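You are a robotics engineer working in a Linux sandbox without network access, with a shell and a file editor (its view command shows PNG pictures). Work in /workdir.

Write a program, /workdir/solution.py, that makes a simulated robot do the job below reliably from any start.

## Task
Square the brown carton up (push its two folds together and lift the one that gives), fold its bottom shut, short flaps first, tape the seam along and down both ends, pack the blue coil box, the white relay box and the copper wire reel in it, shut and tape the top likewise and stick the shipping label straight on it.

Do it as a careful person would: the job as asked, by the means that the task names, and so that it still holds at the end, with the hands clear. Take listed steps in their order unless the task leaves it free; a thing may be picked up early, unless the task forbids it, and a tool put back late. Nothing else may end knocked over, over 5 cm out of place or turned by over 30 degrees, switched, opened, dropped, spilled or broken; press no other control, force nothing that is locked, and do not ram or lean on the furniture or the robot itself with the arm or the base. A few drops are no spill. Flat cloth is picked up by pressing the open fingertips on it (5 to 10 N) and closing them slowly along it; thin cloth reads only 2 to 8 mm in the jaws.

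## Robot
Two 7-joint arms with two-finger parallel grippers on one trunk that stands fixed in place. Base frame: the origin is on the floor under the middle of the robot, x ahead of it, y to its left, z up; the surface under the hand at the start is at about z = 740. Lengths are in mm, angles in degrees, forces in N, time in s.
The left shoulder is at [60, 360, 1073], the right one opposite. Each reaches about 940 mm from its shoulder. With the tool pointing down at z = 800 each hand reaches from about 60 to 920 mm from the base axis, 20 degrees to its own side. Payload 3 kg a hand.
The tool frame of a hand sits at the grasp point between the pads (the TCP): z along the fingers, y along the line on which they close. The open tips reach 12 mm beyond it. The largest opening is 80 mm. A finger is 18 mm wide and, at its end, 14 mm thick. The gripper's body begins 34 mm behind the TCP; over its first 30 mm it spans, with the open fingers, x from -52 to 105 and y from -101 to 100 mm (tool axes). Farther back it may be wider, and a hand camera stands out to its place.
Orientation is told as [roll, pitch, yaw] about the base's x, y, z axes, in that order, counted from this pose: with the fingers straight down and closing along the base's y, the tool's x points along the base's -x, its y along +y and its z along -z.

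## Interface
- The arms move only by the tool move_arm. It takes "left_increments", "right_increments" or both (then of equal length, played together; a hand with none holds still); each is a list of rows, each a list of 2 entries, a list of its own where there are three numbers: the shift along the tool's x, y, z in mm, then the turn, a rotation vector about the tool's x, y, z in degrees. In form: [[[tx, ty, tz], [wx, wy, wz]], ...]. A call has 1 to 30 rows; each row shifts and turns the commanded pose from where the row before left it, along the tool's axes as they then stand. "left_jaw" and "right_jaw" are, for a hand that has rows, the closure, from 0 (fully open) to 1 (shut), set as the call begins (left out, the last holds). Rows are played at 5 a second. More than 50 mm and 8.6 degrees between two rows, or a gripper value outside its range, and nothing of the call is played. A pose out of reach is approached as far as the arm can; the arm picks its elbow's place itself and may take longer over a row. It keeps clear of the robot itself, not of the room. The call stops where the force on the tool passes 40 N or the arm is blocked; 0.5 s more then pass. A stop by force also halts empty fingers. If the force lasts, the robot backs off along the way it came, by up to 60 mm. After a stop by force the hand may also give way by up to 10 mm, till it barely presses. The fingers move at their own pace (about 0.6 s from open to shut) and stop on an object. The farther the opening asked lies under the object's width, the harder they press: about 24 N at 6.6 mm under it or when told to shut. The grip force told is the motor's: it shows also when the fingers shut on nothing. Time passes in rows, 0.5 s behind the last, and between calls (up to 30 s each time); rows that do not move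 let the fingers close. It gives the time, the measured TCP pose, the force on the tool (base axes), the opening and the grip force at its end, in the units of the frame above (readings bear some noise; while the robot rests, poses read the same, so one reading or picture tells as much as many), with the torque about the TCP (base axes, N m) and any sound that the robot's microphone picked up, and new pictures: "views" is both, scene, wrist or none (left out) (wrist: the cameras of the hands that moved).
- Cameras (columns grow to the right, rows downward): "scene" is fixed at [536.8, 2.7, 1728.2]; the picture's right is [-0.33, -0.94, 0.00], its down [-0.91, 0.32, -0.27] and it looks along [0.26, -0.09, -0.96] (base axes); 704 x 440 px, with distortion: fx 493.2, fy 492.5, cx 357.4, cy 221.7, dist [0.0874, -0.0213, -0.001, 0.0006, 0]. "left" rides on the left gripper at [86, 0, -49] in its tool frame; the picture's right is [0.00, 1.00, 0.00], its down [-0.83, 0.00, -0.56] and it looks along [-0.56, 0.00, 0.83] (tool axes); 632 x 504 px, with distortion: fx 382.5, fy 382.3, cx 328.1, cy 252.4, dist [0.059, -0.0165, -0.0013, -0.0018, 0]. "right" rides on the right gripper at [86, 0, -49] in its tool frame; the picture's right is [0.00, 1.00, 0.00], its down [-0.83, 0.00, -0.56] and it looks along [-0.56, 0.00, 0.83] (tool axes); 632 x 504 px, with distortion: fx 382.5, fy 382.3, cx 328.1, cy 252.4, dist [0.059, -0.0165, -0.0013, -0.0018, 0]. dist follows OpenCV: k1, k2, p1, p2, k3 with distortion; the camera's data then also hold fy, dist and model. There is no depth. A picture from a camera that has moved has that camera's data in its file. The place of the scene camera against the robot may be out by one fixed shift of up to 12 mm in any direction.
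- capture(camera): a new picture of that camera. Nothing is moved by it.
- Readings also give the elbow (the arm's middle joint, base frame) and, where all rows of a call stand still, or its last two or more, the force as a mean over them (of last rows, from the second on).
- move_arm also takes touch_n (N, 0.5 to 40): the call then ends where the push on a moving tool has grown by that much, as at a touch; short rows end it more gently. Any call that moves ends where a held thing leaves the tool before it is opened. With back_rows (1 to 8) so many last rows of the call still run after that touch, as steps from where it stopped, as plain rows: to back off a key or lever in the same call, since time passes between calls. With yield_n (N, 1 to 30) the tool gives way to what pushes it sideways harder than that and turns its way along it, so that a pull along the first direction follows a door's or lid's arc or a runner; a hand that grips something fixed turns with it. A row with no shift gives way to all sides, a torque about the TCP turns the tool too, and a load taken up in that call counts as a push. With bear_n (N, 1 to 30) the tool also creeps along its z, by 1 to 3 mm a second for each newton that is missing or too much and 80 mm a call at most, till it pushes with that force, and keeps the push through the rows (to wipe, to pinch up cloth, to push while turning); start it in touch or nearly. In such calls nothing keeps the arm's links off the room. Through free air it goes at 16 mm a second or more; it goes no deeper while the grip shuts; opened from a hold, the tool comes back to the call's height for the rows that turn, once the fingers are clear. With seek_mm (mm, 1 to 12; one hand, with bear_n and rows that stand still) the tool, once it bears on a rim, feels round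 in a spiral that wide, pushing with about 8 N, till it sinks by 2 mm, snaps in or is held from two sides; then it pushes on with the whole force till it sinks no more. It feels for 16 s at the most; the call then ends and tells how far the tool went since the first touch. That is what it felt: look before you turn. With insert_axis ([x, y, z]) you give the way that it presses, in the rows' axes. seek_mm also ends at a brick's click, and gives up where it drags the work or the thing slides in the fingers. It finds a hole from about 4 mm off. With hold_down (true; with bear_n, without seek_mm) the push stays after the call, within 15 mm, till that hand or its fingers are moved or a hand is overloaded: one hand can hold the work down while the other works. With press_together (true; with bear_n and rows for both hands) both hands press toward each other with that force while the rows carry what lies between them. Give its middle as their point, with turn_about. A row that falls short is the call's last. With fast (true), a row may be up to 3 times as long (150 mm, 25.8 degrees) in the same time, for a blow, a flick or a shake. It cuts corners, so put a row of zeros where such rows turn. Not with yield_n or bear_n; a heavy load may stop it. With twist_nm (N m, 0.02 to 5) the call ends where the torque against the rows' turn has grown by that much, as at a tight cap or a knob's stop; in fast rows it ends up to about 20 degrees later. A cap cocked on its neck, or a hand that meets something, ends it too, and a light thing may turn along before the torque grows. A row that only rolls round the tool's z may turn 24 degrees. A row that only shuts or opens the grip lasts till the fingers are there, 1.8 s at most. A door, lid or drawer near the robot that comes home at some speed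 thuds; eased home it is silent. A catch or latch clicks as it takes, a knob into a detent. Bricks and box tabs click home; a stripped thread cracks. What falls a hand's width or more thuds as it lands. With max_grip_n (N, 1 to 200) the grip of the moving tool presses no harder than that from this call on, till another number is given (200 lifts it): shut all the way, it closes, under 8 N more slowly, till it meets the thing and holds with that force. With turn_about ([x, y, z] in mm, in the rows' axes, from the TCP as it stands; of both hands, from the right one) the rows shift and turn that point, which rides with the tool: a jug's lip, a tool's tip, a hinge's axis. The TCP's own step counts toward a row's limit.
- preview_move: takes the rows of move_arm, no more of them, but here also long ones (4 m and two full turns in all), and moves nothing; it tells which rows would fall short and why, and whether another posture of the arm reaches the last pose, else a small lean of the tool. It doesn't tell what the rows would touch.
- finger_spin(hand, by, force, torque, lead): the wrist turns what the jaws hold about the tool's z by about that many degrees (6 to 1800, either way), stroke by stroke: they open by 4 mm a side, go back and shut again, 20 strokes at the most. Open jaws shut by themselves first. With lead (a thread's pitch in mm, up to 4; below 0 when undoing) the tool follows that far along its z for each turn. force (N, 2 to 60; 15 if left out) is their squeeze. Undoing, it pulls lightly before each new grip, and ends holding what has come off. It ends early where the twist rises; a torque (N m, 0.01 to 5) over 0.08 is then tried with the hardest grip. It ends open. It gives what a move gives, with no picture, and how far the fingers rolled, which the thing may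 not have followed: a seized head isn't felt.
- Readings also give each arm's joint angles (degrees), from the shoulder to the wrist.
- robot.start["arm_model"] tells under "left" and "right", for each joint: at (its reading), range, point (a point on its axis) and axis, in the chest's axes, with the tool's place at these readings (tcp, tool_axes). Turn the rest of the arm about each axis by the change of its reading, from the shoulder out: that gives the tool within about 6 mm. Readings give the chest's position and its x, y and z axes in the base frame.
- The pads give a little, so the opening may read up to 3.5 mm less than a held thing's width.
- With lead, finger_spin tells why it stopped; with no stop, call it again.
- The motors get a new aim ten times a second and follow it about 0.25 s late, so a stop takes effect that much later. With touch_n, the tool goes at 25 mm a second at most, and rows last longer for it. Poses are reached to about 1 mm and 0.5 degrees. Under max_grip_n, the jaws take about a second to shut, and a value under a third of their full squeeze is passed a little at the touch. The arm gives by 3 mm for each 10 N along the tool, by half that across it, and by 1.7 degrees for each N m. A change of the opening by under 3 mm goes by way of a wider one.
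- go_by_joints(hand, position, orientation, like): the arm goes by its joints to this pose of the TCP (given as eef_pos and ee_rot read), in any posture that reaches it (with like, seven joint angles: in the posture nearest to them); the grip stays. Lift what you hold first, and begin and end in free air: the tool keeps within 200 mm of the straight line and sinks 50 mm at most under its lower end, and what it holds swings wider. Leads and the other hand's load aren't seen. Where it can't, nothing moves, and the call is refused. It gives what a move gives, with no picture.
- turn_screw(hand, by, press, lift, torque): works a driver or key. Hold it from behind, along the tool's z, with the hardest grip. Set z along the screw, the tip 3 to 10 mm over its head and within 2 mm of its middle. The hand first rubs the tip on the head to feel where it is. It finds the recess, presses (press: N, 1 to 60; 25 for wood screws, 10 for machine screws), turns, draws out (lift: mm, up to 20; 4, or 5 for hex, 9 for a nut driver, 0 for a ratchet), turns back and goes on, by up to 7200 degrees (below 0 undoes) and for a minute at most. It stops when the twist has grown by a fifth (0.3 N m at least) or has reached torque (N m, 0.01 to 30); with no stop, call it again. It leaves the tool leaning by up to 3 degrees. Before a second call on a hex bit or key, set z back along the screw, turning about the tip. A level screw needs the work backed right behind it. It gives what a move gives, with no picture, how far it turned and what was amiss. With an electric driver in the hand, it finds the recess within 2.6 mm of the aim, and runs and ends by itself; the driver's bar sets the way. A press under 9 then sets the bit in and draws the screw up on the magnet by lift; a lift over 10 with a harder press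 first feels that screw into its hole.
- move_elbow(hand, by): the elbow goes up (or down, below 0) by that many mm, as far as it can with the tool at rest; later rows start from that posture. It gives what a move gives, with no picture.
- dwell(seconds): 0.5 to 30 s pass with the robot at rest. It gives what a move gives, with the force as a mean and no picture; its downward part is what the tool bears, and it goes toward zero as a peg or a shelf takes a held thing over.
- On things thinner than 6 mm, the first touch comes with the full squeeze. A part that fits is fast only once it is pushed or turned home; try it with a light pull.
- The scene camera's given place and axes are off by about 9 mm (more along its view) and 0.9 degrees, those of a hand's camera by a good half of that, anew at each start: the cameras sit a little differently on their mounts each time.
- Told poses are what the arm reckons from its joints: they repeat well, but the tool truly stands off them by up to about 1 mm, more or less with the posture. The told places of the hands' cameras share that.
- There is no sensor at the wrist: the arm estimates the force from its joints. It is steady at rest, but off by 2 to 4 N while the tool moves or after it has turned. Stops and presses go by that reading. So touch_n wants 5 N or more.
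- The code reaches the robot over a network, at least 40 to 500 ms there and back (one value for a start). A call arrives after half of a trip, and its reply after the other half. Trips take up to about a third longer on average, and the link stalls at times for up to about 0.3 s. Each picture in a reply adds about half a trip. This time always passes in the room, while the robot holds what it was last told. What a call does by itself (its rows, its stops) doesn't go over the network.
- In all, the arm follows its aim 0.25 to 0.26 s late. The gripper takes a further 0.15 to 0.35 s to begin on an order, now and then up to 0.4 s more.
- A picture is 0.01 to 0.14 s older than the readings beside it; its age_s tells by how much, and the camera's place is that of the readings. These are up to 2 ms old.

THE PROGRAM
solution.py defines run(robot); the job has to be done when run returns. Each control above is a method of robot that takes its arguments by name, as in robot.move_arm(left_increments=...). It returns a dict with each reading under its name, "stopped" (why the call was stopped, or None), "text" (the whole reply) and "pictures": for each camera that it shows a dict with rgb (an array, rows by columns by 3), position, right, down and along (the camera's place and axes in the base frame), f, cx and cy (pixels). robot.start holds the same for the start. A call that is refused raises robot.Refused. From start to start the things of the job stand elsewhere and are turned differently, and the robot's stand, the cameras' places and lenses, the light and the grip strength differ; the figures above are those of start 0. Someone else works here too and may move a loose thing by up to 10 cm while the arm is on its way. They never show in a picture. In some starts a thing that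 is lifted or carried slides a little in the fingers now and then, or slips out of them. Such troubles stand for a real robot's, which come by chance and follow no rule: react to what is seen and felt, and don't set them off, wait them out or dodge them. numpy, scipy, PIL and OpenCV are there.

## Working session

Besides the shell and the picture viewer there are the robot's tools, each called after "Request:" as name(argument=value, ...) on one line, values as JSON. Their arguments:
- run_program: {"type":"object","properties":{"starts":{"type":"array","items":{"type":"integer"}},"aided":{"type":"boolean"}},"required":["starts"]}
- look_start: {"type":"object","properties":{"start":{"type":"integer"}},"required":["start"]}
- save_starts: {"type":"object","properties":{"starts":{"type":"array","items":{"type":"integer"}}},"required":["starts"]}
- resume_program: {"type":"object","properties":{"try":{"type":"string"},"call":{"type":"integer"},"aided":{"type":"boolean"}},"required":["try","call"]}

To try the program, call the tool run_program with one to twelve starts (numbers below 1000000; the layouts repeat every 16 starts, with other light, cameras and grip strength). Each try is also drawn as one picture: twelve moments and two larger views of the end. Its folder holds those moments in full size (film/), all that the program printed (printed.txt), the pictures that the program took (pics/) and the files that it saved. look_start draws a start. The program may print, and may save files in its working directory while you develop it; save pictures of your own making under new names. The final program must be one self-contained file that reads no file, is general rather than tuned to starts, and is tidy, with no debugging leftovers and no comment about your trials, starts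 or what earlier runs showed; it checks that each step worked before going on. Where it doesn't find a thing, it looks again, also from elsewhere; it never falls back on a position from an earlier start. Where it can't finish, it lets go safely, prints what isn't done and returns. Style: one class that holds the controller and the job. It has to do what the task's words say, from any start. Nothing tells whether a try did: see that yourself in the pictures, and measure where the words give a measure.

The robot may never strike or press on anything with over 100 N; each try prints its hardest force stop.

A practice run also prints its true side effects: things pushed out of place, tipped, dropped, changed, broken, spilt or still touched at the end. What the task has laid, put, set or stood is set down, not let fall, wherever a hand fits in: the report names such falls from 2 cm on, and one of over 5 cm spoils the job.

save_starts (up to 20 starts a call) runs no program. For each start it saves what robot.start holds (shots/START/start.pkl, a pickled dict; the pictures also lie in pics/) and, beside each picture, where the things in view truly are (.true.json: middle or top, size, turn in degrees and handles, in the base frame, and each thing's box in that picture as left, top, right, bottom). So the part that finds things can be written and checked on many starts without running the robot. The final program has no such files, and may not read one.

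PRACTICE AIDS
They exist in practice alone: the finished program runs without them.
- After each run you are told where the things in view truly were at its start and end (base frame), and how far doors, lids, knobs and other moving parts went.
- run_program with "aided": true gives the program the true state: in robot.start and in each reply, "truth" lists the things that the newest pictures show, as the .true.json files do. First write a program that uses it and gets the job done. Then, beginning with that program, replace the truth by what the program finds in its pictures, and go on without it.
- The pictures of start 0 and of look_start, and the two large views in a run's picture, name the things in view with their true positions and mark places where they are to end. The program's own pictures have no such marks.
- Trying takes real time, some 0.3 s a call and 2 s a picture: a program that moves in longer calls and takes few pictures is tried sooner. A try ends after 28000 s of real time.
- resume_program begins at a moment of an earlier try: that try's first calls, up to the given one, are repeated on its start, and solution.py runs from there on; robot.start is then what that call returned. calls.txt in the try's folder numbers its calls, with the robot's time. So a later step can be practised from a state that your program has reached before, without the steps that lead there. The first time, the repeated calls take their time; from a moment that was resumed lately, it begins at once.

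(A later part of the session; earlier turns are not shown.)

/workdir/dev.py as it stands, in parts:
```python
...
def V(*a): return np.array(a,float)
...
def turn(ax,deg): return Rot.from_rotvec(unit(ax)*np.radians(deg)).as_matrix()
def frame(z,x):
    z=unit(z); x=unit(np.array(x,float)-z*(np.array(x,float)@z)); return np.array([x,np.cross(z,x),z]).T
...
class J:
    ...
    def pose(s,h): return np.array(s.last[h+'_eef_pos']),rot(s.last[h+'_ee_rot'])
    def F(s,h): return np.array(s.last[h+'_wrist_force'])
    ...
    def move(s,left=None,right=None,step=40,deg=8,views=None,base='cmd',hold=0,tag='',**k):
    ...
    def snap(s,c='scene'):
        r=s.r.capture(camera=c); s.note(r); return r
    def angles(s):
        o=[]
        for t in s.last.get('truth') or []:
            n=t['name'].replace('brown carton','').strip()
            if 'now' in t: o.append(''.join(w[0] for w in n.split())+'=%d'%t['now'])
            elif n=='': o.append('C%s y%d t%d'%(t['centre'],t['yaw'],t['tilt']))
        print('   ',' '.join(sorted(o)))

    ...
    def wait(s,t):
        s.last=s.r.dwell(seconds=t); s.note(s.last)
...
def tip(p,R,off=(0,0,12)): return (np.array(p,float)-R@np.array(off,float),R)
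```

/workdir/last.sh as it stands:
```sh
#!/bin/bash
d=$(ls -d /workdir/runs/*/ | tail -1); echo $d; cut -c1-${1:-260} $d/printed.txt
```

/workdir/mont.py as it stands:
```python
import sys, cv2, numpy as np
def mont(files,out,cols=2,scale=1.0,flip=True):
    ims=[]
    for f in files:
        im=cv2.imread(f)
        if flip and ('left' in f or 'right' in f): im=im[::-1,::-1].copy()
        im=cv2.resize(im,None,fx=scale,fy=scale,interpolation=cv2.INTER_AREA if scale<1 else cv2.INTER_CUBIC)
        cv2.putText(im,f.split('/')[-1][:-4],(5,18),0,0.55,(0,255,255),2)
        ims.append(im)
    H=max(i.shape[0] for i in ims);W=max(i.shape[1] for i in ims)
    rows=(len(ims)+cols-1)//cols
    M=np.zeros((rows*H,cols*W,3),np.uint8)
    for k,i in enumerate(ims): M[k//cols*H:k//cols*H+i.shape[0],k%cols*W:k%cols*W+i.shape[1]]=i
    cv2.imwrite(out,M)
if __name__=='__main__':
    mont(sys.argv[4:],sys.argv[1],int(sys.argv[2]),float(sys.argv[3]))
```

Request:
run_program(starts=[11], aided=true)

```text
start 11: the program ran to its end; ended at 41 s after 16 calls; force stops 1, the hardest at 40 N; side effects: sp coils is still touched; picture: runs/004_start11/film.png
truly, at the start (base frame, mm): brown carton middle [669.0, -51.0, 742.0], turned -77.0 degrees; blue coil box middle [650.0, 156.0, 758.0], turned 42.0 degrees; brown carton inside top [626.0, -61.0, 818.0], turned -77.0 degrees; white relay box middle [591.0, 306.0, 757.0], turned -117.0 degrees; copper wire reel middle [674.0, 356.0, 760.0], turned 20.0 degrees; shipping label middle [852.0, 178.0, 815.0], turned -92.0 degrees; brown carton left bottom flap middle [578.0, -36.0, 748.0], turned to 0.0 degrees (shut 90.0, open 0.0); brown carton front bottom flap middle [583.0, -71.0, 742.0], turned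 to 0.0 degrees (shut 90.0, open 0.0); brown carton back bottom flap middle [617.0, -217.0, 751.0], turned to 0.0 degrees (shut 90.0, open 0.0); brown carton left wall middle [661.0, -16.0, 748.0], turned to 2.0 degrees (shut 90.0, open 0.0); brown carton back wall middle [704.0, -196.0, 751.0], turned to 178.0 degrees (shut 90.0, open 0.0); masking tape middle [790.0, 405.0, 752.0], turned -90.0 degrees; brown carton left top flap middle [743.0, 3.0, 748.0], turned to 0.0 degrees (shut 90.0, open 0.0); brown carton front top flap middle [755.0, -30.0, 742.0], turned to 0.0 degrees (shut 90.0, open 0.0); brown carton back top flap middle [790.0, -176.0, 751.0], turned to 0.0 degrees (shut 90.0, open 0.0); label feeder middle [885.0, 176.0, 777.0], turned -92.0 degrees
truly, at the end (base frame, mm): blue coil box middle [653.0, 153.0, 758.0], turned 43.0 degrees; brown carton inside top [626.0, -58.0, 818.0], turned -77.0 degrees; white relay box middle [591.0, 306.0, 757.0], turned -117.0 degrees; copper wire reel middle [674.0, 356.0, 760.0], turned 20.0 degrees; shipping label middle [852.0, 178.0, 815.0], turned -92.0 degrees; brown carton left wall middle [661.0, -13.0, 748.0], turned to 2.0 degrees (shut 90.0, open 0.0); brown carton right wall middle [711.0, -228.0, 744.0], turned to 2.0 degrees (shut 90.0, open 0.0); brown carton back wall middle [703.0, -193.0, 751.0], turned to 178.0 degrees (shut 90.0, open 0.0); brown carton left top flap middle [744.0, 6.0, 748.0], turned to 0.0 degrees (shut 90.0, open 0.0); brown carton left bottom flap middle [578.0, -33.0, 748.0], turned to 0.0 degrees (shut 90.0, open 0.0); brown carton right bottom flap middle [629.0, -247.0, 744.0], turned to -0.0 degrees (shut 90.0, open 0.0); brown carton right top flap middle [794.0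, -208.0, 744.0], turned to -0.0 degrees (shut 90.0, open 0.0); brown carton back bottom flap middle [617.0, -214.0, 751.0], turned to 0.0 degrees (shut 90.0, open 0.0); brown carton back top flap middle [790.0, -173.0, 751.0], turned to 0.0 degrees (shut 90.0, open 0.0); brown carton front top flap middle [756.0, -27.0, 742.0], turned to 0.0 degrees (shut 90.0, open 0.0); brown carton front bottom flap middle [583.0, -68.0, 742.0], turned to 0.0 degrees (shut 90.0, open 0.0)
truly, parts that move: brown carton left bottom flap turns from 90 (shut) to 0 (open) degrees: 0 at the start, 0 to 0 on the way, 0 at the end; brown carton front bottom flap turns from 90 (shut) to 0 (open) degrees: 0 at the start, 0 to 0 on the way, 0 at the end; brown carton back bottom flap turns from 90 (shut) to 0 (open) degrees: 0 at the start, 0 to 0 on the way, 0 at the end; brown carton left wall turns from 90 (shut) to 0 (open) degrees: 2 at the start, 2 to 2 on the way, 2 at the end; brown carton back wall turns from 90 (shut) to 0 (open) degrees: 178 at the start, 178 to 178 on the way, 178 at the end; brown carton left top flap turns from 90 (shut) to 0 (open) degrees: 0 at the start, 0 to 0 on the way, 0 at the end; brown carton front top flap turns from 90 (shut) to 0 (open) degrees: 0 at the start, 0 to 0 on the way, 0 at the end; brown carton back top flap turns from 90 (shut) to 0 (open) degrees: 0 at the start, 0 to 0 on the way, 0 at the end
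  r at [ 728.3 -309.6  754.3] err [  1.9 -10.1   0.1] 0.1 F [ 1.4 -0.7  1.5] w 55.9 stopped in row 9 (right hand): the force on the tool changed by as much as was asked; the commanded pose now l 
    bbf=0 btf=0 bw=178 fbf=0 ftf=0 lbf=0 ltf=0 lw=2 rbf=0 rtf=0 rw=2
9.8  r at [ 728.  -308.5  764.4] err [-0.1  0.4 -0.3] 0.1 F [ 0.7 -0.5 -1.4] w 55.9  
    6 [ 0.3  1.1 -1.7]
    bbf=0 btf=0 bw=178 fbf=0 ftf=0 lbf=0 ltf=0 lw=2 rbf=0 rtf=0 rw=2
11.4  r at [ 727.8 -306.6  780. ] err [ 0.2 -0.1 -0.3] 0.1 F [ 1.4 -0.4 -1.3] w 55.9  
    12 [-0.2  0.6 -0.9]
    bbf=0 btf=0 bw=178 fbf=0 ftf=0 lbf=0 ltf=0 lw=2 rbf=0 rtf=0 rw=2
13.0  r at [ 726.6 -301.   800.4] err [ 0.3 -0.1  0. ] 0.1 F [ 1.1  0.1 -1.7] w 55.9  
    20 [-0.6 -1.3 -0.3]
    bbf=0 btf=0 bw=178 fbf=0 ftf=0 lbf=0 ltf=0 lw=2 rbf=0 rtf=0 rw=2
15.3  r at [ 722.8 -282.8  834.8] err [ 0.6  0.5 -0.3] 0.1 F [ 0.4 -0.1 -0.8] w 55.9  
    35 [-0.3  0.1 -1.1]
    bbf=0 btf=0 bw=178 fbf=0 ftf=0 lbf=0 ltf=0 lw=2 rbf=0 rtf=0 rw=2
17.5  r at [ 716.1 -257.8  863.7] err [-0.2 -0.3 -0.3] 0.1 F [ 0.2 -0.1  0.4] w 55.9  
    50 [ 0.  -0.5 -1.6]
    bbf=0 btf=0 bw=178 fbf=0 ftf=0 lbf=0 ltf=0 lw=2 rbf=0 rtf=0 rw=2
20.3  r at [ 706.9 -213.3  889.8] err [ 0.8  0.2 -0.2] 0.1 F [ 1.1 -0.3 -0.3] w 55.9  
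    70 [ 0.4  0.1 -2.5]
    bbf=0 btf=0 bw=178 fbf=0 ftf=0 lbf=0 ltf=0 lw=2 rbf=0 rtf=0 rw=2
21.8  l at [641.4  73.3 757. ] err [0.4 2.9 1.6] 3.9 F [-0.1 -0.1 -0.4] w 55.9 stopped in row 3 (left hand): the force on the tool passed its limit at 40 N (the readings are from after the  
24.6  r at [ 695.2 -163.8  898.3] err [ 0.6 -0.3 -0.8] 0.1 F [ 0.7 -0.2 -0.4] w 55.9  
    90 [ 0.  -1.5 -1. ]
    bbf=0 btf=0 bw=178 fbf=0 ftf=0 lbf=0 ltf=0 lw=2 rbf=0 rtf=0 rw=2
26.9  r at [ 701.  -188.9  896.5] err [ 0.6  0.  -0.3] 0.1 F [ 0.   0.7 -0.4] w 55.9  
    80 [ 0.5 -0.3 -0.3]
    bbf=0 btf=0 bw=178 fbf=0 ftf=0 lbf=0 ltf=0 lw=2 rbf=0 rtf=0 rw=2
29.7  r at [ 712.5 -236.3  878.5] err [ 1.1  0.3 -0.5] 0.1 F [ 0.4 -0.4  1.1] w 55.9  
    60 [-0.2  0.3 -0.7]
    bbf=0 btf=0 bw=178 fbf=0 ftf=0 lbf=0 ltf=0 lw=2 rbf=0 rtf=0 rw=2
32.5  r at [ 720.9 -276.   845.2] err [ 0.5 -0.5 -0.3] 0.1 F [ 0.2  0.2 -0.4] w 55.9  
    40 [-1.   0.6 -1.5]
    bbf=0 btf=0 bw=178 fbf=0 ftf=0 lbf=0 ltf=0 lw=2 rbf=0 rtf=0 rw=2
35.3  r at [ 726.9 -301.2  800.4] err [ 0.6 -0.3  0. ] 0.1 F [0.4 1.6 0.7] w 55.9  
    20 [-1.1 -0.8 -2.2]
    bbf=0 btf=0 bw=178 fbf=0 ftf=0 lbf=0 ltf=0 lw=2 rbf=0 rtf=0 rw=2
    bbf=0 btf=0 bw=178 fbf=0 ftf=0 lbf=0 ltf=0 lw=2 rbf=0 rtf=0 rw=2
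```

```bash
cd /workdir; ./last.sh | head -9; P=runs/004_start11/pics; ls $P | grep png | tr '\n' ' '; python3 mont.py pics/a.png 2 1.0 $P/001_left.png $P/001_right.png $P/001_scene.png $P/002_scene.png
```

```text
/workdir/runs/004_start11/
3.8  l at [639.4  78.2 757.1] err [0.2 0.  1.4] 0.2 F [ 0.6 -1.7 -0.4] w 55.9  
3.8  r at [ 732.3 -324.   754.9] err [ 0.3 -0.2  0.7] 0.1 F [-2.6  1.3  0. ] w 55.9  
    q [5.3, 44.9, 19.8, 111.2, 12.1, 15.1, -70.0] [-4.3, 49.0, 7.3, 94.3, -1.1, 38.0, -101.6]
    bbf=0 btf=0 bw=178 ftf=0 lbf=0 ltf=0 lw=2 rbf=0 rtf=0 rw=2
5.8  l at [641.3  69.5 755.6] err [-0.1  1.1 -0.1] 0.3 F [-0.2  1.5  0.3] w 55.9  
8.1  r at [ 728.3 -309.6  754.3] err [  1.9 -10.1   0.1] 0.1 F [ 1.4 -0.7  1.5] w 55.9 stopped in row 9 (right hand): the force on the tool changed by as much as was asked; the commanded pose now l 
    bbf=0 btf=0 bw=178 fbf=0 ftf=0 lbf=0 ltf=0 lw=2 rbf=0 rtf=0 rw=2
9.8  r at [ 728.  -308.5  764.4] err [-0.1  0.4 -0.3] 0.1 F [ 0.7 -0.5 -1.4] w 55.9  
000_left.png 000_right.png 000_scene.png 001_left.png 001_right.png 001_scene.png 003_scene.png 006_scene.png 009_scene.png 011_scene.png [ WARN:0@0.070] global loadsave.cpp:275 findDecoder imread_('runs/004_start11/pics/002_scene.png'): can't open/read file: check file path/integrity
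Traceback (most recent call last):
  File "/workdir/mont.py", line 16, in <module>
    mont(sys.argv[4:],sys.argv[1],int(sys.argv[2]),float(sys.argv[3]))
    ~~~~^^^^^^^^^^^^^^^^^^^^^^^^^^^^^^^^^^^^^^^^^^^^^^^^^^^^^^^^^^^^^^
  File "/workdir/mont.py", line 7, in mont
    im=cv2.resize(im,None,fx=scale,fy=scale,interpolation=cv2.INTER_AREA if scale<1 else cv2.INTER_CUBIC)
cv2.error: OpenCV(4.12.0) /io/opencv/modules/imgproc/src/resize.cpp:4208: error: (-215:Assertion failed) !ssize.empty() in function 'resize'
```

View /workdir/pics/a.png

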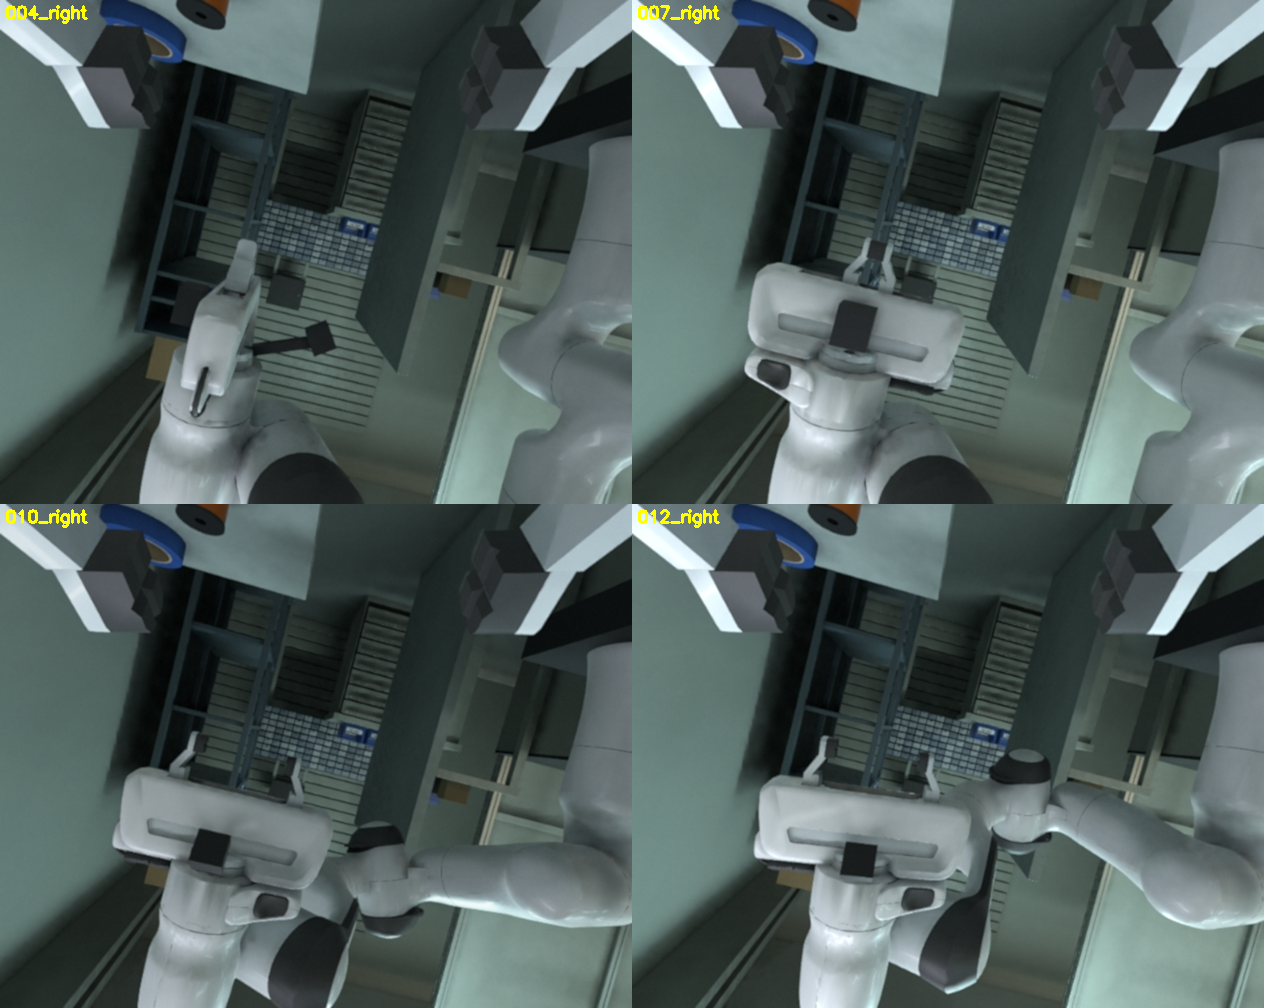

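```bash
cd /workdir; cat >> dev.py <<'E'
import builtins, sys
_log=open('log.txt','w') if os.path.basename(os.path.dirname(os.getcwd()))=='runs' else None
def print(*a,**k):
    builtins.print(*a,**k,file=_log or sys.stdout,flush=True)
E
cat > last.sh <<'E'
#!/bin/bash
d=$(ls -d /workdir/runs/*/ | tail -1); echo $d; cut -c1-${1:-220} $d/log.txt; tail -8 $d/printed.txt | cut -c1-300; ls $d/pics | grep png | tr '\n' ' '
E
cat > m.sh <<'E'
#!/bin/bash
# montage of the last run: m.sh cols scale [names or count]
d=$(ls -d /workdir/runs/*/ | tail -1); c=$1; s=$2; shift; shift
rm -f /workdir/pics/a.png
if [ $# -eq 0 ]; then f=$(ls $d/pics/*.png | grep -v /000_); else f=""; for n in "$@"; do f="$f $(ls $d/pics/*$n*.png | grep -v /000_)"; done; fi
python3 /workdir/mont.py /workdir/pics/a.png $c $s $f
E
chmod +x m.sh
cat > solution.py <<'E'
import sys; sys.path.insert(0,'/workdir')
from dev import *
from dev import print
def run(robot):
    j=J(robot)
    O=V(669,-51,740); a=np.radians(13)
    u=V(np.cos(a),np.sin(a),0); w=np.cross(Z,u)
    def RL(t): return frame(turn(u,-t)@-Z,w)
    def RR(t): return frame(turn(u,t)@-Z,-w)
    p0=j.cmd['right'][0]+w*4
    j.move(right=(p0,RR(5)),hold=3); print(j.F('left')); j.angles()
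    def arc(t): t=np.radians(t); t0=np.radians(2); return p0+w*150*(np.cos(t0)-np.cos(t))+Z*150*(np.sin(t)-np.sin(t0))
    last=2
    for t in (6,12,20,35,50,70,90,80,60,40,20):
        j.move(right=[(arc(x),RR(5)) for x in np.linspace(last,t,4)[1:]],step=8,hold=2,views='scene' if t in(20,90) else None); print('   ',t,j.F('left')); j.angles(); last=t
    j.wait(5); j.angles()
E
```

```text
(no output)
```

Request:
resume_program(try="004_start11", call=3, aided=true)

```text
start 11: the program ran to its end; ended at 41 s after 13 calls; force stops 1, the hardest at 40 N; side effects: none; picture: runs/005_start11/film.png
truly, at the start (base frame, mm): brown carton middle [669.0, -51.0, 742.0], turned -77.0 degrees; blue coil box middle [650.0, 156.0, 758.0], turned 42.0 degrees; brown carton inside top [626.0, -61.0, 818.0], turned -77.0 degrees; white relay box middle [591.0, 306.0, 757.0], turned -117.0 degrees; copper wire reel middle [674.0, 356.0, 760.0], turned 20.0 degrees; shipping label middle [852.0, 178.0, 815.0], turned -92.0 degrees; brown carton left bottom flap middle [578.0, -36.0, 748.0], turned to 0.0 degrees (shut 90.0, open 0.0); brown carton front bottom flap middle [583.0, -71.0, 742.0], turned to 0.0 degrees (shut 90.0, open 0.0); brown carton back bottom flap middle [617.0, -217.0, 751.0], turned to 0.0 degrees (shut 90.0, open 0.0); brown carton left wall middle [661.0, -16.0, 748.0], turned to 2.0 degrees (shut 90.0, open 0.0); brown carton back wall middle [704.0, -196.0, 751.0], turned to 178.0 degrees (shut 90.0, open 0.0); masking tape middle [790.0, 405.0, 752.0], turned -90.0 degrees; brown carton left top flap middle [743.0, 3.0, 748.0], turned to 0.0 degrees (shut 90.0, open 0.0); brown carton front top flap middle [755.0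, -30.0, 742.0], turned to 0.0 degrees (shut 90.0, open 0.0); brown carton back top flap middle [790.0, -176.0, 751.0], turned to 0.0 degrees (shut 90.0, open 0.0); label feeder middle [885.0, 176.0, 777.0], turned -92.0 degrees
truly, at the end (base frame, mm): brown carton middle [668.0, -33.0, 742.0], turned -77.0 degrees; blue coil box middle [651.0, 155.0, 758.0], turned 42.0 degrees; brown carton inside top [625.0, -43.0, 819.0], turned -77.0 degrees; white relay box middle [591.0, 306.0, 757.0], turned -117.0 degrees; copper wire reel middle [674.0, 356.0, 760.0], turned 20.0 degrees; shipping label middle [852.0, 178.0, 815.0], turned -92.0 degrees; brown carton left wall middle [661.0, 1.0, 748.0], turned to 2.0 degrees (shut 90.0, open 0.0); brown carton right wall middle [709.0, -214.0, 744.0], turned to 2.0 degrees (shut 90.0, open 0.0); brown carton left top flap middle [744.0, 20.0, 748.0], turned to 0.1 degrees (shut 90.0, open 0.0); brown carton left bottom flap middle [578.0, -18.0, 748.0], turned to 0.1 degrees (shut 90.0, open 0.0); brown carton back wall middle [702.0, -179.0, 751.0], turned to 178.0 degrees (shut 90.0, open 0.0); brown carton right bottom flap middle [627.0, -232.0, 744.0], turned to -0.0 degrees (shut 90.0, open 0.0); brown carton right top flap middle [792.0, -195.0, 744.0], turned to -0.0 degrees (shut 90.0, open 0.0); brown carton front top flap middle [755.0, -14.0, 742.0], turned to -0.0 degrees (shut 90.0, open 0.0); brown carton front bottom flap middle [582.0, -53.0, 742.0], turned to -0.0 degrees (shut 90.0, open 0.0); brown carton back bottom flap middle [615.0, -199.0, 751.0], turned to 0.4 degrees (shut 90.0, open 0.0)
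truly, parts that move: brown carton left bottom flap turns from 90 (shut) to 0 (open) degrees: 0 at the start, 0 to 0.1 on the way, 0.1 at the end; brown carton front bottom flap turns from 90 (shut) to 0 (open) degrees: 0 at the start, -0.1 to 0 on the way, -0 at the end; brown carton back bottom flap turns from 90 (shut) to 0 (open) degrees: 0 at the start, 0 to 0.4 on the way, 0.4 at the end; brown carton left wall turns from 90 (shut) to 0 (open) degrees: 2 at the start, 2 to 2 on the way, 2 at the end; brown carton back wall turns from 90 (shut) to 0 (open) degrees: 178 at the start, 178 to 178 on the way, 178 at the end; brown carton left top flap turns from 90 (shut) to 0 (open) degrees: 0 at the start, 0 to 0.1 on the way, 0.1 at the end; brown carton front top flap turns from 90 (shut) to 0 (open) degrees: 0 at the start, -0.1 to 0 on the way, -0 at the end; brown carton back top flap turns from 90 (shut) to 0 (open) degrees: 0 at the start, 0 to 0.4 on the way, 0.4 at the end
```

```bash
cd /workdir; ./last.sh; ./m.sh 2 0.8
```

```text
/workdir/runs/005_start11/
9.6  r at [ 728.3 -307.8  754.3] err [ 0.7 -2.3 -0.1] 0.2 F [ 2.3 -4.9  0.4] w 55.9  
[-0.4  3.7 -0.3]
    C[669.0, -45.0, 742.0] y-77 t0 bbf=0 btf=0 bw=178 fbf=0 ftf=0 lbf=0 ltf=0 lw=2
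11.2  r at [ 727.3 -307.2  764.9] err [-0.1 -2.4  0.1] 0.2 F [ 3.  -5.  -1.5] w 55.9  
    6 [-0.8  3.9  0.2]
    C[669.0, -45.0, 745.0] y-77 t2 bbf=0 btf=0 bw=178 fbf=0 ftf=0 lbf=0 ltf=0 lw=2
12.8  r at [ 727.6 -305.9  780.5] err [ 0.7 -3.5  0.1] 0.3 F [ 2.5 -5.1 -1.9] w 55.9  
    12 [-1.7  4.   1. ]
    C[669.0, -44.0, 749.0] y-77 t4 bbf=0 btf=0 bw=178 fbf=0 ftf=0 lbf=0 ltf=0 lw=2
14.5  r at [ 726.7 -302.5  801. ] err [ 1.1 -5.7  0.5] 0.4 F [ 2.4 -9.5  0.1] w 55.9  
    20 [-1.9  8.5  2.2]
    C[669.0, -42.0, 756.0] y-77 t7 bbf=0 btf=0 bw=178 fbf=0 ftf=0 lbf=0 ltf=0 lw=2
16.7  r at [ 724.5 -291.6  838.6] err [  3.  -12.4   3.4] 0.7 F [  5.3 -20.4   4.1] w 55.9  
    35 [-4.9 16.9  1.6]
    C[668.0, -37.0, 767.0] y-77 t13 bbf=0 btf=0 bw=178 fbf=0 ftf=0 lbf=0 ltf=0 lw=2
18.8  r at [ 722.  -273.8  872.2] err [  6.4 -20.4   8.1] 1.3 F [-0.6 -1.1  0.3] w 55.9 stopped in row 8 (right hand): the force on the tool passed its limit at 40 N (the readings are from after the 
    50 [-1.6 -0.3  1.6]
    C[669.0, -33.0, 745.0] y-77 t2 bbf=0 btf=0 bw=178 fbf=0 ftf=0 lbf=0 ltf=0 lw=2
22.0  r at [ 706.3 -211.   891. ] err [ 0.9 -1.6  0.9] 0.3 F [ 1.6  0.1 -0.4] w 55.9  
    70 [-0.2  0.2 -2.2]
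    C[668.0, -33.0, 742.0] y-77 t0 bbf=0 btf=0 bw=178 fbf=0 ftf=0 lbf=0 ltf=0 lw=2
24.9  r at [ 695.  -160.2  900. ] err [ 1.1 -0.8  0.8] 0.3 F [ 0.7  0.2 -0.7] w 55.9  
    90 [-0.3 -0.7 -2. ]
    C[668.0, -33.0, 742.0] y-77 t0 bbf=0 btf=0 bw=178 fbf=0 ftf=0 lbf=0 ltf=0 lw=2
27.1  r at [ 700.  -186.6  897.2] err [ 0.3 -1.8  0.3] 0.4 F [ 0.2  0.6 -0.5] w 55.9  
    80 [ 0.3  0.  -0.8]
    C[668.0, -33.0, 742.0] y-77 t0 bbf=0 btf=0 bw=178 fbf=0 ftf=0 lbf=0 ltf=0 lw=2
29.9  r at [ 711.5 -234.3  879.4] err [ 0.8 -1.8  0.3] 0.4 F [ 0.3 -0.3  1.1] w 55.9  
    60 [ 0.2  0.  -1.3]
    C[668.0, -33.0, 742.0] y-77 t0 bbf=0 btf=0 bw=178 fbf=0 ftf=0 lbf=0 ltf=0 lw=2
32.8  r at [ 720.3 -272.8  845.6] err [ 0.6 -1.4  0. ] 0.4 F [0.8 0.2 0. ] w 55.9  
    40 [-1.4  0.7 -2.4]
    C[668.0, -33.0, 742.0] y-77 t0 bbf=0 btf=0 bw=178 fbf=0 ftf=0 lbf=0 ltf=0 lw=2
35.6  r at [ 726.  -298.4  801. ] err [ 0.4 -1.6  0.5] 0.3 F [0.7 0.8 0.8] w 55.9  
    20 [-1.  -1.  -2.5]
    C[668.0, -33.0, 742.0] y-77 t0 bbf=0 btf=0 bw=178 fbf=0 ftf=0 lbf=0 ltf=0 lw=2
    C[668.0, -33.0, 742.0] y-77 t0 bbf=0 btf=0 bw=178 fbf=0 ftf=0 lbf=0 ltf=0 lw=2
004_scene.png 008_scene.png 013_scene.png 018_scene.png 
```

```bash
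cd /workdir; P=runs/004_start11/pics; python3 mont.py pics/a.png 2 1.0 $P/001_left.png $P/001_right.png runs/005_start11/pics/008_scene.png
```

```text
(no output)
```

View /workdir/pics/a.png

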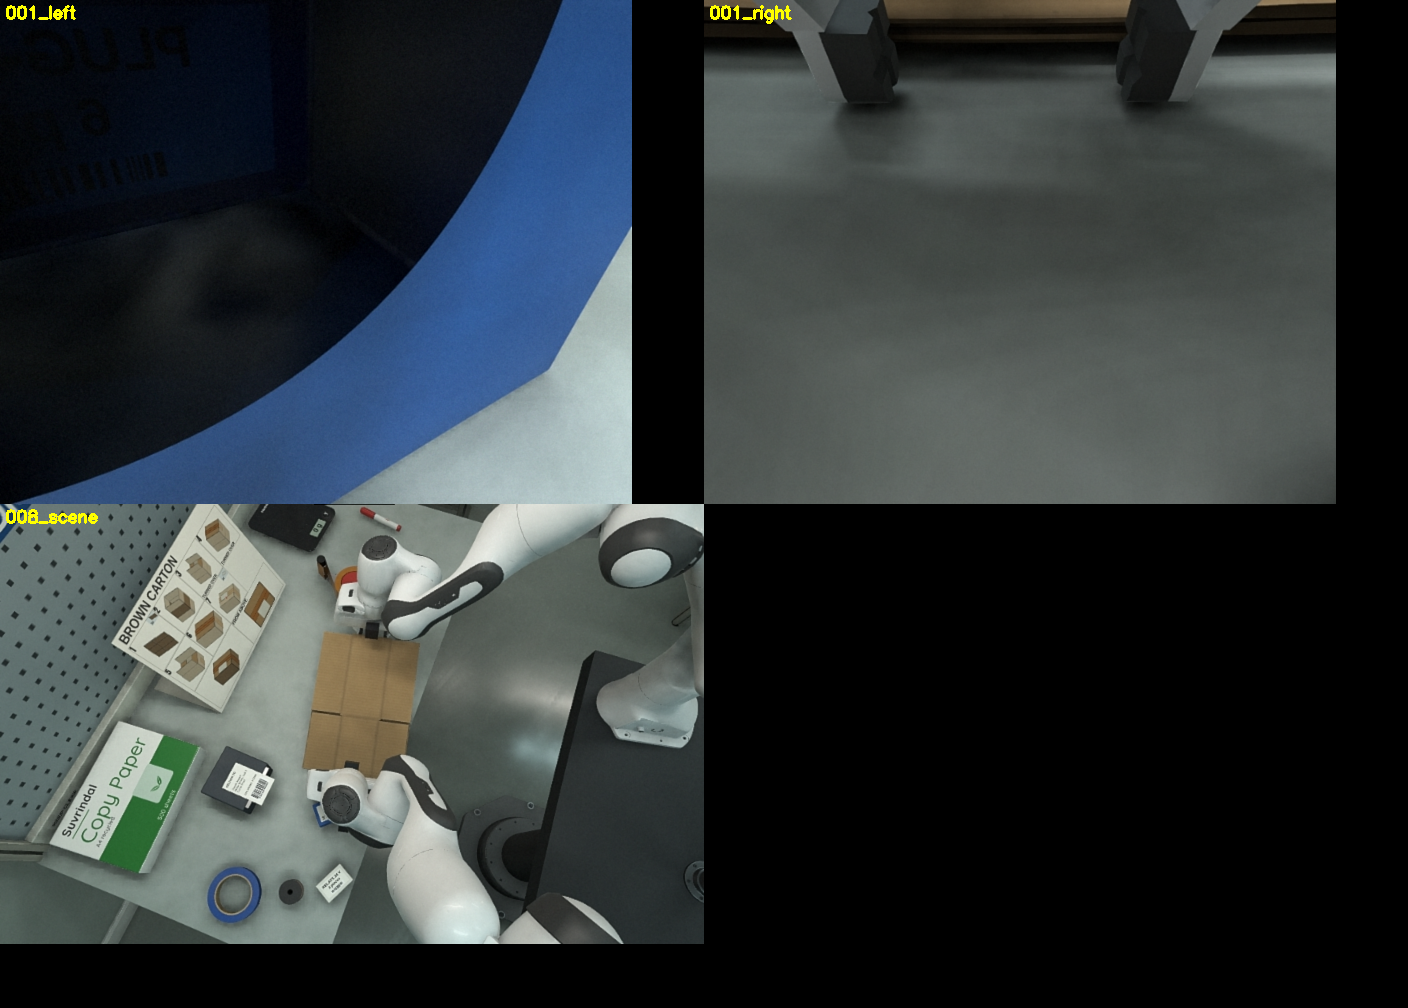

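```bash
cd /workdir; cat > solution.py <<'E'
import sys; sys.path.insert(0,'/workdir')
from dev import *
from dev import print
def run(robot):
    j=J(robot)
    def geo():
        c=j.truth['brown carton']; O=V(*c['centre'][:2],740); a=np.radians(c['yaw']+90)
        u=V(np.cos(a),np.sin(a),0); w=np.cross(Z,u); return O,u,w
    O,u,w=geo()
    def RL(t): return frame(turn(u,-t)@-Z,w)
    def RR(t): return frame(turn(u,t)@-Z,-w)
    K=(-9,0,12)
    def wall():
        t=[t for t in j.last['truth'] if t['name']=='brown carton left wall'][0]; return t['now']
    def rep(n): print('>>',n,wall(),j.F('left'),j.F('right')); j.angles()
    L=O+w*110; C=O-w*260
    j.move(left=[tip(L+w*15+Z*120,RL(0),K),tip(L+w*10+Z*10,RL(0),K)],right=[tip(C-w*15+Z*120,RR(0),K),tip(C-w*10+Z*10,RR(0),K)],left_jaw=.3,right_jaw=.3)
    j.move(left=tip(L+w*10-Z*5,RL(0),K),touch_n=5,step=2)
    j.move(right=tip(C-w*10-Z*5,RR(0),K),touch_n=5,step=2)
    zl=j.pose('left')[0][2]-752; zr=j.pose('right')[0][2]-752; print(zl,zr)
    for tl,hl,tr,hr in ((0,1,0,1),(7,2.7,0,1),(7,2.7,20,10),(7,2.7,-10,1)):
        L0=L+Z*(zl+hl); C0=C+Z*(zr+hr)
        j.move(left=tip(L0+w*8,RL(tl),K),right=tip(C0-w*8,RR(tr),K))
        for d in (0,6,12):
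            j.move(left=tip(L0-w*d,RL(tl),K),right=tip(C0+w*d,RR(tr),K),step=3,hold=2); rep((tl,tr,d))
        if wall()>4: break
        for dl,dr in ((0,25),(0,0),(25,0),(0,0)):
            j.move(left=tip(L0-w*12+Z*dl,RL(tl),K),right=tip(C0+w*12+Z*dr,RR(tr),K),step=6,hold=2); rep(('lift',dl,dr))
            if wall()>4: break
        if wall()>4: break
    j.snap(); j.angles()
E
```

```text
(no output)
```

Request:
run_program(starts=[11], aided=true)

```text
start 11: the program ran to its end; ended at 16 s after 9 calls; force stops 0; side effects: sp carton right is still touched; sp carton left is still touched; picture: runs/006_start11/film.png
truly, at the start (base frame, mm): brown carton middle [669.0, -51.0, 742.0], turned -77.0 degrees; blue coil box middle [650.0, 156.0, 758.0], turned 42.0 degrees; brown carton inside top [626.0, -61.0, 818.0], turned -77.0 degrees; white relay box middle [591.0, 306.0, 757.0], turned -117.0 degrees; copper wire reel middle [674.0, 356.0, 760.0], turned 20.0 degrees; shipping label middle [852.0, 178.0, 815.0], turned -92.0 degrees; brown carton left bottom flap middle [578.0, -36.0, 748.0], turned to 0.0 degrees (shut 90.0, open 0.0); brown carton front bottom flap middle [583.0, -71.0, 742.0], turned to 0.0 degrees (shut 90.0, open 0.0); brown carton back bottom flap middle [617.0, -217.0, 751.0], turned to 0.0 degrees (shut 90.0, open 0.0); brown carton left wall middle [661.0, -16.0, 748.0], turned to 2.0 degrees (shut 90.0, open 0.0); brown carton back wall middle [704.0, -196.0, 751.0], turned to 178.0 degrees (shut 90.0, open 0.0); masking tape middle [790.0, 405.0, 752.0], turned -90.0 degrees; brown carton left top flap middle [743.0, 3.0, 748.0], turned to 0.0 degrees (shut 90.0, open 0.0); brown carton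 front top flap middle [755.0, -30.0, 742.0], turned to 0.0 degrees (shut 90.0, open 0.0); brown carton back top flap middle [790.0, -176.0, 751.0], turned to 0.0 degrees (shut 90.0, open 0.0); label feeder middle [885.0, 176.0, 777.0], turned -92.0 degrees
truly, at the end (base frame, mm): brown carton middle [671.0, -53.0, 742.0], turned -77.0 degrees; blue coil box middle [650.0, 156.0, 758.0], turned 42.0 degrees; brown carton inside top [628.0, -63.0, 818.0], turned -77.0 degrees; white relay box middle [591.0, 306.0, 757.0], turned -117.0 degrees; copper wire reel middle [674.0, 356.0, 760.0], turned 20.0 degrees; shipping label middle [852.0, 178.0, 815.0], turned -92.0 degrees; brown carton left wall middle [663.0, -17.0, 761.0], turned to 12.2 degrees (shut 90.0, open 0.0); brown carton right wall middle [713.0, -232.0, 758.0], turned to 12.2 degrees (shut 90.0, open 0.0); brown carton left top flap middle [746.0, 2.0, 761.0], turned to 0.0 degrees (shut 90.0, open 0.0); brown carton right bottom flap middle [630.0, -251.0, 758.0], turned to -0.0 degrees (shut 90.0, open 0.0); brown carton left bottom flap middle [580.0, -36.0, 761.0], turned to 0.0 degrees (shut 90.0, open 0.0); brown carton back wall middle [704.0, -196.0, 777.0], turned to 167.8 degrees (shut 90.0, open 0.0); brown carton right top flap middle [795.0, -213.0, 758.0], turned to -0.0 degrees (shut 90.0, open 0.0); brown carton back bottom flap middle [618.0, -216.0, 777.0], turned to 0.0 degrees (shut 90.0, open 0.0); brown carton front top flap middle [758.0, -33.0, 742.0], turned to 0.0 degrees (shut 90.0, open 0.0); brown carton front bottom flap middle [585.0, -73.0, 742.0], turned to 0.0 degrees (shut 90.0, open 0.0)
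truly, parts that move: brown carton left bottom flap turns from 90 (shut) to 0 (open) degrees: 0 at the start, 0 to 0 on the way, 0 at the end; brown carton front bottom flap turns from 90 (shut) to 0 (open) degrees: 0 at the start, 0 to 0 on the way, 0 at the end; brown carton back bottom flap turns from 90 (shut) to 0 (open) degrees: 0 at the start, 0 to 0 on the way, 0 at the end; brown carton left wall turns from 90 (shut) to 0 (open) degrees: 2 at the start, 2 to 12.2 on the way, 12.2 at the end; brown carton back wall turns from 90 (shut) to 0 (open) degrees: 178 at the start, 167.8 to 178 on the way, 167.8 at the end; brown carton left top flap turns from 90 (shut) to 0 (open) degrees: 0 at the start, 0 to 0 on the way, 0 at the end; brown carton front top flap turns from 90 (shut) to 0 (open) degrees: 0 at the start, 0 to 0 on the way, 0 at the end; brown carton back top flap turns from 90 (shut) to 0 (open) degrees: 0 at the start, 0 to 0 on the way, 0 at the end
```

```bash
cd /workdir; ./last.sh | grep -v '^[0-9.]*  [lr] at.*w 5[0-9.]* *$' | cut -c1-150
```

```text
/workdir/runs/006_start11/
6.0  l at [639.9  74.7 752.5] err [-0.1  0.   5.5] 0.1 F [-0.9  1.5  1.5] w 55.9 stopped in row 7 (left hand): the force on the tool changed by as muc
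8.1  r at [ 731.8 -323.   752.4] err [ 0.  -0.2  5.4] 0.3 F [1.3 0.8 1.8] w 55.9 stopped in row 7 (right hand): the force on the tool changed by as mu
0.5 0.39999999999997726
>> (0, 0, 0) 2.0 [0.5 0.1 0.9] [ 0.5  0.2 -0.5]
    C[669.0, -51.0, 742.0] y-77 t0 bbf=0 btf=0 bw=178 fbf=0 ftf=0 lbf=0 ltf=0 lw=2
>> (0, 0, 6) 2.0 [-4.6 12.7  4. ] [  3.  -10.7  -1. ]
    C[670.0, -51.0, 742.0] y-77 t0 bbf=0 btf=0 bw=178 fbf=0 ftf=0 lbf=0 ltf=0 lw=2
>> (0, 0, 12) 2.3 [-7.9 21.9  6.7] [  5.6 -22.1  -0.8]
    C[671.0, -52.0, 742.0] y-77 t0 bbf=0 btf=0 bw=177 fbf=0 ftf=0 lbf=0 ltf=0 lw=2
>> ('lift', 0, 25) 12.2 [-5.8 21.5  5.3] [  4.9 -17.9   0.1]
    C[671.0, -53.0, 742.0] y-77 t0 bbf=0 btf=0 bw=167 fbf=0 ftf=0 lbf=0 ltf=0 lw=12
    C[671.0, -53.0, 742.0] y-77 t0 bbf=0 btf=0 bw=167 fbf=0 ftf=0 lbf=0 ltf=0 lw=12
000_left.png 000_right.png 000_scene.png 011_scene.png 
```

```bash
cd /workdir; cat > solution.py <<'E'
import sys; sys.path.insert(0,'/workdir')
from dev import *
from dev import print
def run(robot):
    j=J(robot)
    O=V(669,-51,740); a=np.radians(13)
    u=V(np.cos(a),np.sin(a),0); w=np.cross(Z,u)
    def RL(t): return frame(turn(u,-t)@-Z,w)
    def RR(t): return frame(turn(u,t)@-Z,-w)
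    K=(-9,0,12)
    L=O+w*110; B=O-w*110+Z*3.5
    j.snap()
    def arc(t,pre=0): t=np.radians(t); return B-w*(150*np.cos(t)+3.5*np.sin(t)-pre)+Z*(150*np.sin(t)-9)
    def rep(n): print('>>',n,j.F('left'),j.F('right')); j.angles()
    j.cmd['left']=tip(L-w*12+Z*1.5,RL(0),K); j.cmd['right']=tip(O-w*248+Z*26.4,RR(0),K)
    j.move(left=tip(L-w*3+Z*1.5,RL(0),K),right=tip(arc(20,4),RR(0),K),step=6,hold=2); rep(20)
    j.move(left=tip(L+Z*3.5,RL(7),K),right=[tip(arc(t),RR(0),K) for t in (25,30,35)],step=8,hold=2); rep(35)
    j.move(right=[tip(arc(t),RR(0),K) for t in (40,45,50,55)],step=8,hold=3); rep(55)
    for t in (50,45,40,30,20):
        j.move(right=[tip(arc(t),RR(0),K)],step=8,hold=3); rep(t)
    j.move(right=tip(arc(20,-30)+Z*100,RR(0),K),views='scene'); rep('free')
    j.wait(10); rep('10s')
E
```

```text
(no output)
```

Request:
resume_program(try="006_start11", call=8, aided=true)

```text
start 11: the program ran to its end; ended at 43 s after 11 calls; force stops 0; side effects: none; picture: runs/007_start11/film.png
truly, at the start (base frame, mm): brown carton middle [669.0, -51.0, 742.0], turned -77.0 degrees; blue coil box middle [650.0, 156.0, 758.0], turned 42.0 degrees; brown carton inside top [626.0, -61.0, 818.0], turned -77.0 degrees; white relay box middle [591.0, 306.0, 757.0], turned -117.0 degrees; copper wire reel middle [674.0, 356.0, 760.0], turned 20.0 degrees; shipping label middle [852.0, 178.0, 815.0], turned -92.0 degrees; brown carton left bottom flap middle [578.0, -36.0, 748.0], turned to 0.0 degrees (shut 90.0, open 0.0); brown carton front bottom flap middle [583.0, -71.0, 742.0], turned to 0.0 degrees (shut 90.0, open 0.0); brown carton back bottom flap middle [617.0, -217.0, 751.0], turned to 0.0 degrees (shut 90.0, open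 0.0); brown carton left wall middle [661.0, -16.0, 748.0], turned to 2.0 degrees (shut 90.0, open 0.0); brown carton back wall middle [704.0, -196.0, 751.0], turned to 178.0 degrees (shut 90.0, open 0.0); masking tape middle [790.0, 405.0, 752.0], turned -90.0 degrees; brown carton left top flap middle [743.0, 3.0, 748.0], turned to 0.0 degrees (shut 90.0, open 0.0); brown carton front top flap middle [755.0, -30.0, 742.0], turned to 0.0 degrees (shut 90.0, open 0.0); brown carton back top flap middle [790.0, -176.0, 751.0], turned to 0.0 degrees (shut 90.0, open 0.0); label feeder middle [885.0, 176.0, 777.0], turned -92.0 degrees
truly, at the end (base frame, mm): brown carton middle [669.0, -51.0, 742.0], turned -77.0 degrees; blue coil box middle [650.0, 156.0, 758.0], turned 42.0 degrees; brown carton inside top [626.0, -62.0, 818.0], turned -77.0 degrees; white relay box middle [591.0, 306.0, 757.0], turned -117.0 degrees; copper wire reel middle [674.0, 356.0, 760.0], turned 20.0 degrees; shipping label middle [852.0, 178.0, 815.0], turned -92.0 degrees; brown carton left wall middle [660.0, -13.0, 769.0], turned to 18.4 degrees (shut 90.0, open 0.0); brown carton left top flap middle [743.0, 7.0, 769.0], turned to 0.0 degrees (shut 90.0, open 0.0); brown carton left bottom flap middle [577.0, -33.0, 769.0], turned to 0.0 degrees (shut 90.0, open 0.0); brown carton front top flap middle [756.0, -31.0, 742.0], turned to 0.1 degrees (shut 90.0, open 0.0); brown carton front bottom flap middle [583.0, -72.0, 742.0], turned to 0.0 degrees (shut 90.0, open 0.0); brown carton right wall middle [711.0, -228.0, 766.0], turned to 18.4 degrees (shut 90.0, open 0.0); brown carton back wall middle [702.0, -190.0, 793.0], turned to 161.6 degrees (shut 90.0, open 0.0); red tape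 gun middle [796.0, -449.0, 769.0], turned 12.0 degrees; brown carton right bottom flap middle [628.0, -248.0, 765.0], turned to -0.0 degrees (shut 90.0, open 0.0); brown carton right top flap middle [794.0, -209.0, 765.0], turned to -0.0 degrees (shut 90.0, open 0.0)
truly, parts that move: brown carton left bottom flap turns from 90 (shut) to 0 (open) degrees: 0 at the start, 0 to 0 on the way, 0 at the end; brown carton front bottom flap turns from 90 (shut) to 0 (open) degrees: 0 at the start, 0 to 0 on the way, 0 at the end; brown carton back bottom flap turns from 90 (shut) to 0 (open) degrees: 0 at the start, 0 to 0 on the way, 0 at the end; brown carton left wall turns from 90 (shut) to 0 (open) degrees: 2 at the start, 2 to 54.3 on the way, 18.4 at the end; brown carton back wall turns from 90 (shut) to 0 (open) degrees: 178 at the start, 125.7 to 178 on the way, 161.6 at the end; brown carton left top flap turns from 90 (shut) to 0 (open) degrees: 0 at the start, 0 to 0 on the way, 0 at the end; brown carton front top flap turns from 90 (shut) to 0 (open) degrees: 0 at the start, 0 to 0.1 on the way, 0.1 at the end; brown carton back top flap turns from 90 (shut) to 0 (open) degrees: 0 at the start, 0 to 0 on the way, 0 at the end
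```

```bash
cd /workdir; ./last.sh | grep -v '^[0-9.]*  [lr] at.*w 5[0-9.]* *$' | cut -c1-150
```

```text
/workdir/runs/007_start11/
>> 20 [-2.2  8.3  1.2] [ 2.8 -8.1 -0.2]
    C[670.0, -51.0, 743.0] y-77 t1 bbf=0 btf=0 bw=162 fbf=0 ftf=0 lbf=0 ltf=0 lw=17
>> 35 [-0.9  7.  -1.6] [ 0.9 -7.   1. ]
    C[669.0, -47.0, 748.0] y-77 t3 bbf=0 btf=0 bw=153 fbf=0 ftf=0 lbf=0 ltf=0 lw=26
>> 55 [-0.9  4.1 -1.8] [ 1.8 -4.   2. ]
    C[669.0, -50.0, 743.0] y-77 t0 bbf=0 btf=0 bw=125 fbf=0 ftf=0 lbf=0 ltf=0 lw=54
>> 50 [-0.6  3.5 -1.6] [ 1.1 -2.9  2.3]
    C[670.0, -50.0, 743.0] y-77 t0 bbf=0 btf=0 bw=130 fbf=0 ftf=0 lbf=0 ltf=0 lw=49
>> 45 [-0.9  2.7 -0.9] [ 1.3 -1.7  2. ]
    C[669.0, -50.0, 743.0] y-77 t0 bbf=0 btf=0 bw=135 fbf=0 ftf=0 lbf=0 ltf=0 lw=44
>> 40 [-0.1  3.9 -0.3] [ 0.4 -2.1  0.4]
    C[669.0, -50.0, 743.0] y-77 t0 bbf=0 btf=0 bw=140 fbf=0 ftf=0 lbf=0 ltf=0 lw=39
>> 30 [0.1 2.9 0. ] [ 1.1 -1.7  1.3]
    C[669.0, -50.0, 743.0] y-77 t0 bbf=0 btf=0 bw=150 fbf=0 ftf=0 lbf=0 ltf=0 lw=29
>> 20 [ 0.5  2.1 -0.2] [ 0.5 -2.1  1.4]
    C[669.0, -50.0, 743.0] y-77 t0 bbf=0 btf=0 bw=160 fbf=0 ftf=0 lbf=0 ltf=0 lw=19
>> free [-2.1  1.6 -0.7] [ 1.5  0.6 -0.8]
    C[669.0, -51.0, 742.0] y-77 t0 bbf=0 btf=0 bw=161 fbf=0 ftf=0 lbf=0 ltf=0 lw=18
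>> 10s [-1.5  0.6  0. ] [ 0.7  0.5 -0.7]
    C[669.0, -51.0, 742.0] y-77 t0 bbf=0 btf=0 bw=161 fbf=0 ftf=0 lbf=0 ltf=0 lw=18
012_scene.png 023_scene.png 
```

```bash
cd /workdir; cat > vis.py <<'E'
import numpy as np, cv2, json
def load(path):
    c=json.load(open(path[:-4]+'.json')); c['rgb']=cv2.imread(path)[:,:,::-1]; return c
def KD(c): return np.array([[c['f'],0,c['cx']],[0,c['fy'],c['cy']],[0,0,1.]]),np.array(c['dist'],float)
def axes(c): return np.array([c['right'],c['down'],c['along']],float)
def proj(c,P):
    P=np.asarray(P,float); q=(P-np.array(c['position']))@axes(c).T
    x=q[...,0]/q[...,2]; y=q[...,1]/q[...,2]; k1,k2,p1,p2,k3=c['dist']; r=x*x+y*y; g=1+k1*r+k2*r*r
    return np.stack([c['f']*(x*g+2*p1*x*y+p2*(r+2*x*x))+c['cx'],c['fy']*(y*g+p1*(r+2*y*y)+2*p2*x*y)+c['cy']],-1)
def ray(c,px):
    K,D=KD(c); n=cv2.undistortPoints(np.array(px,float).reshape(-1,1,2),K,D).reshape(-1,2)
    return np.c_[n,np.ones(len(n))]@axes(c)
def onz(c,px,z):
    d=ray(c,px); o=np.array(c['position']); return o+d*((z-o[2])/d[:,2])[:,None]
def ortho(c,o,ex,ey,nx,ny,res):
    a,b=np.meshgrid(np.arange(nx)*res,np.arange(ny)*res)
    m=proj(c,np.array(o,float)+a[...,None]*np.array(ex)+b[...,None]*np.array(ey)).astype(np.float32)
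    return cv2.remap(np.ascontiguousarray(c['rgb']),m[...,0],m[...,1],cv2.INTER_CUBIC)
E
python3 - <<'E'
from vis import *
a=np.radians(10); f=np.array([np.cos(a),np.sin(a),0]); l=np.array([-np.sin(a),np.cos(a),0])
out=[]
for n,z in (('001',794),('002',794),('001',782),('001',742)):
    c=load(f'runs/002_start0/pics/{n}_right.png')
    o=np.array([764,-491,z])-f*170+l*80
    im=ortho(c,o,f,-l,1360,640,.25)[:,:,::-1].copy()
    im=cv2.convertScaleAbs(im,alpha=1.5)
    for k in range(-160,171,20):
        x=int((k+170)*4); cv2.line(im,(x,0),(x,640),(0,255,255) if k==0 else (90,140,140),1); cv2.putText(im,str(k),(x+2,14),0,.5,(0,0,0),2)
    for k in range(-60,61,20):
        y=int((80-k)*4); cv2.line(im,(0,y),(1360,y),(0,255,255) if k==0 else (90,140,140),1); cv2.putText(im,str(k),(2,y-2),0,.5,(0,0,0),2)
    out.append(im)
cv2.imwrite('pics/a.png',np.vstack([out[0],cv2.resize(np.hstack([out[2],out[3]]),None,fx=.5,fy=.5,interpolation=cv2.INTER_AREA)]))
E
```

```text
(no output)
```

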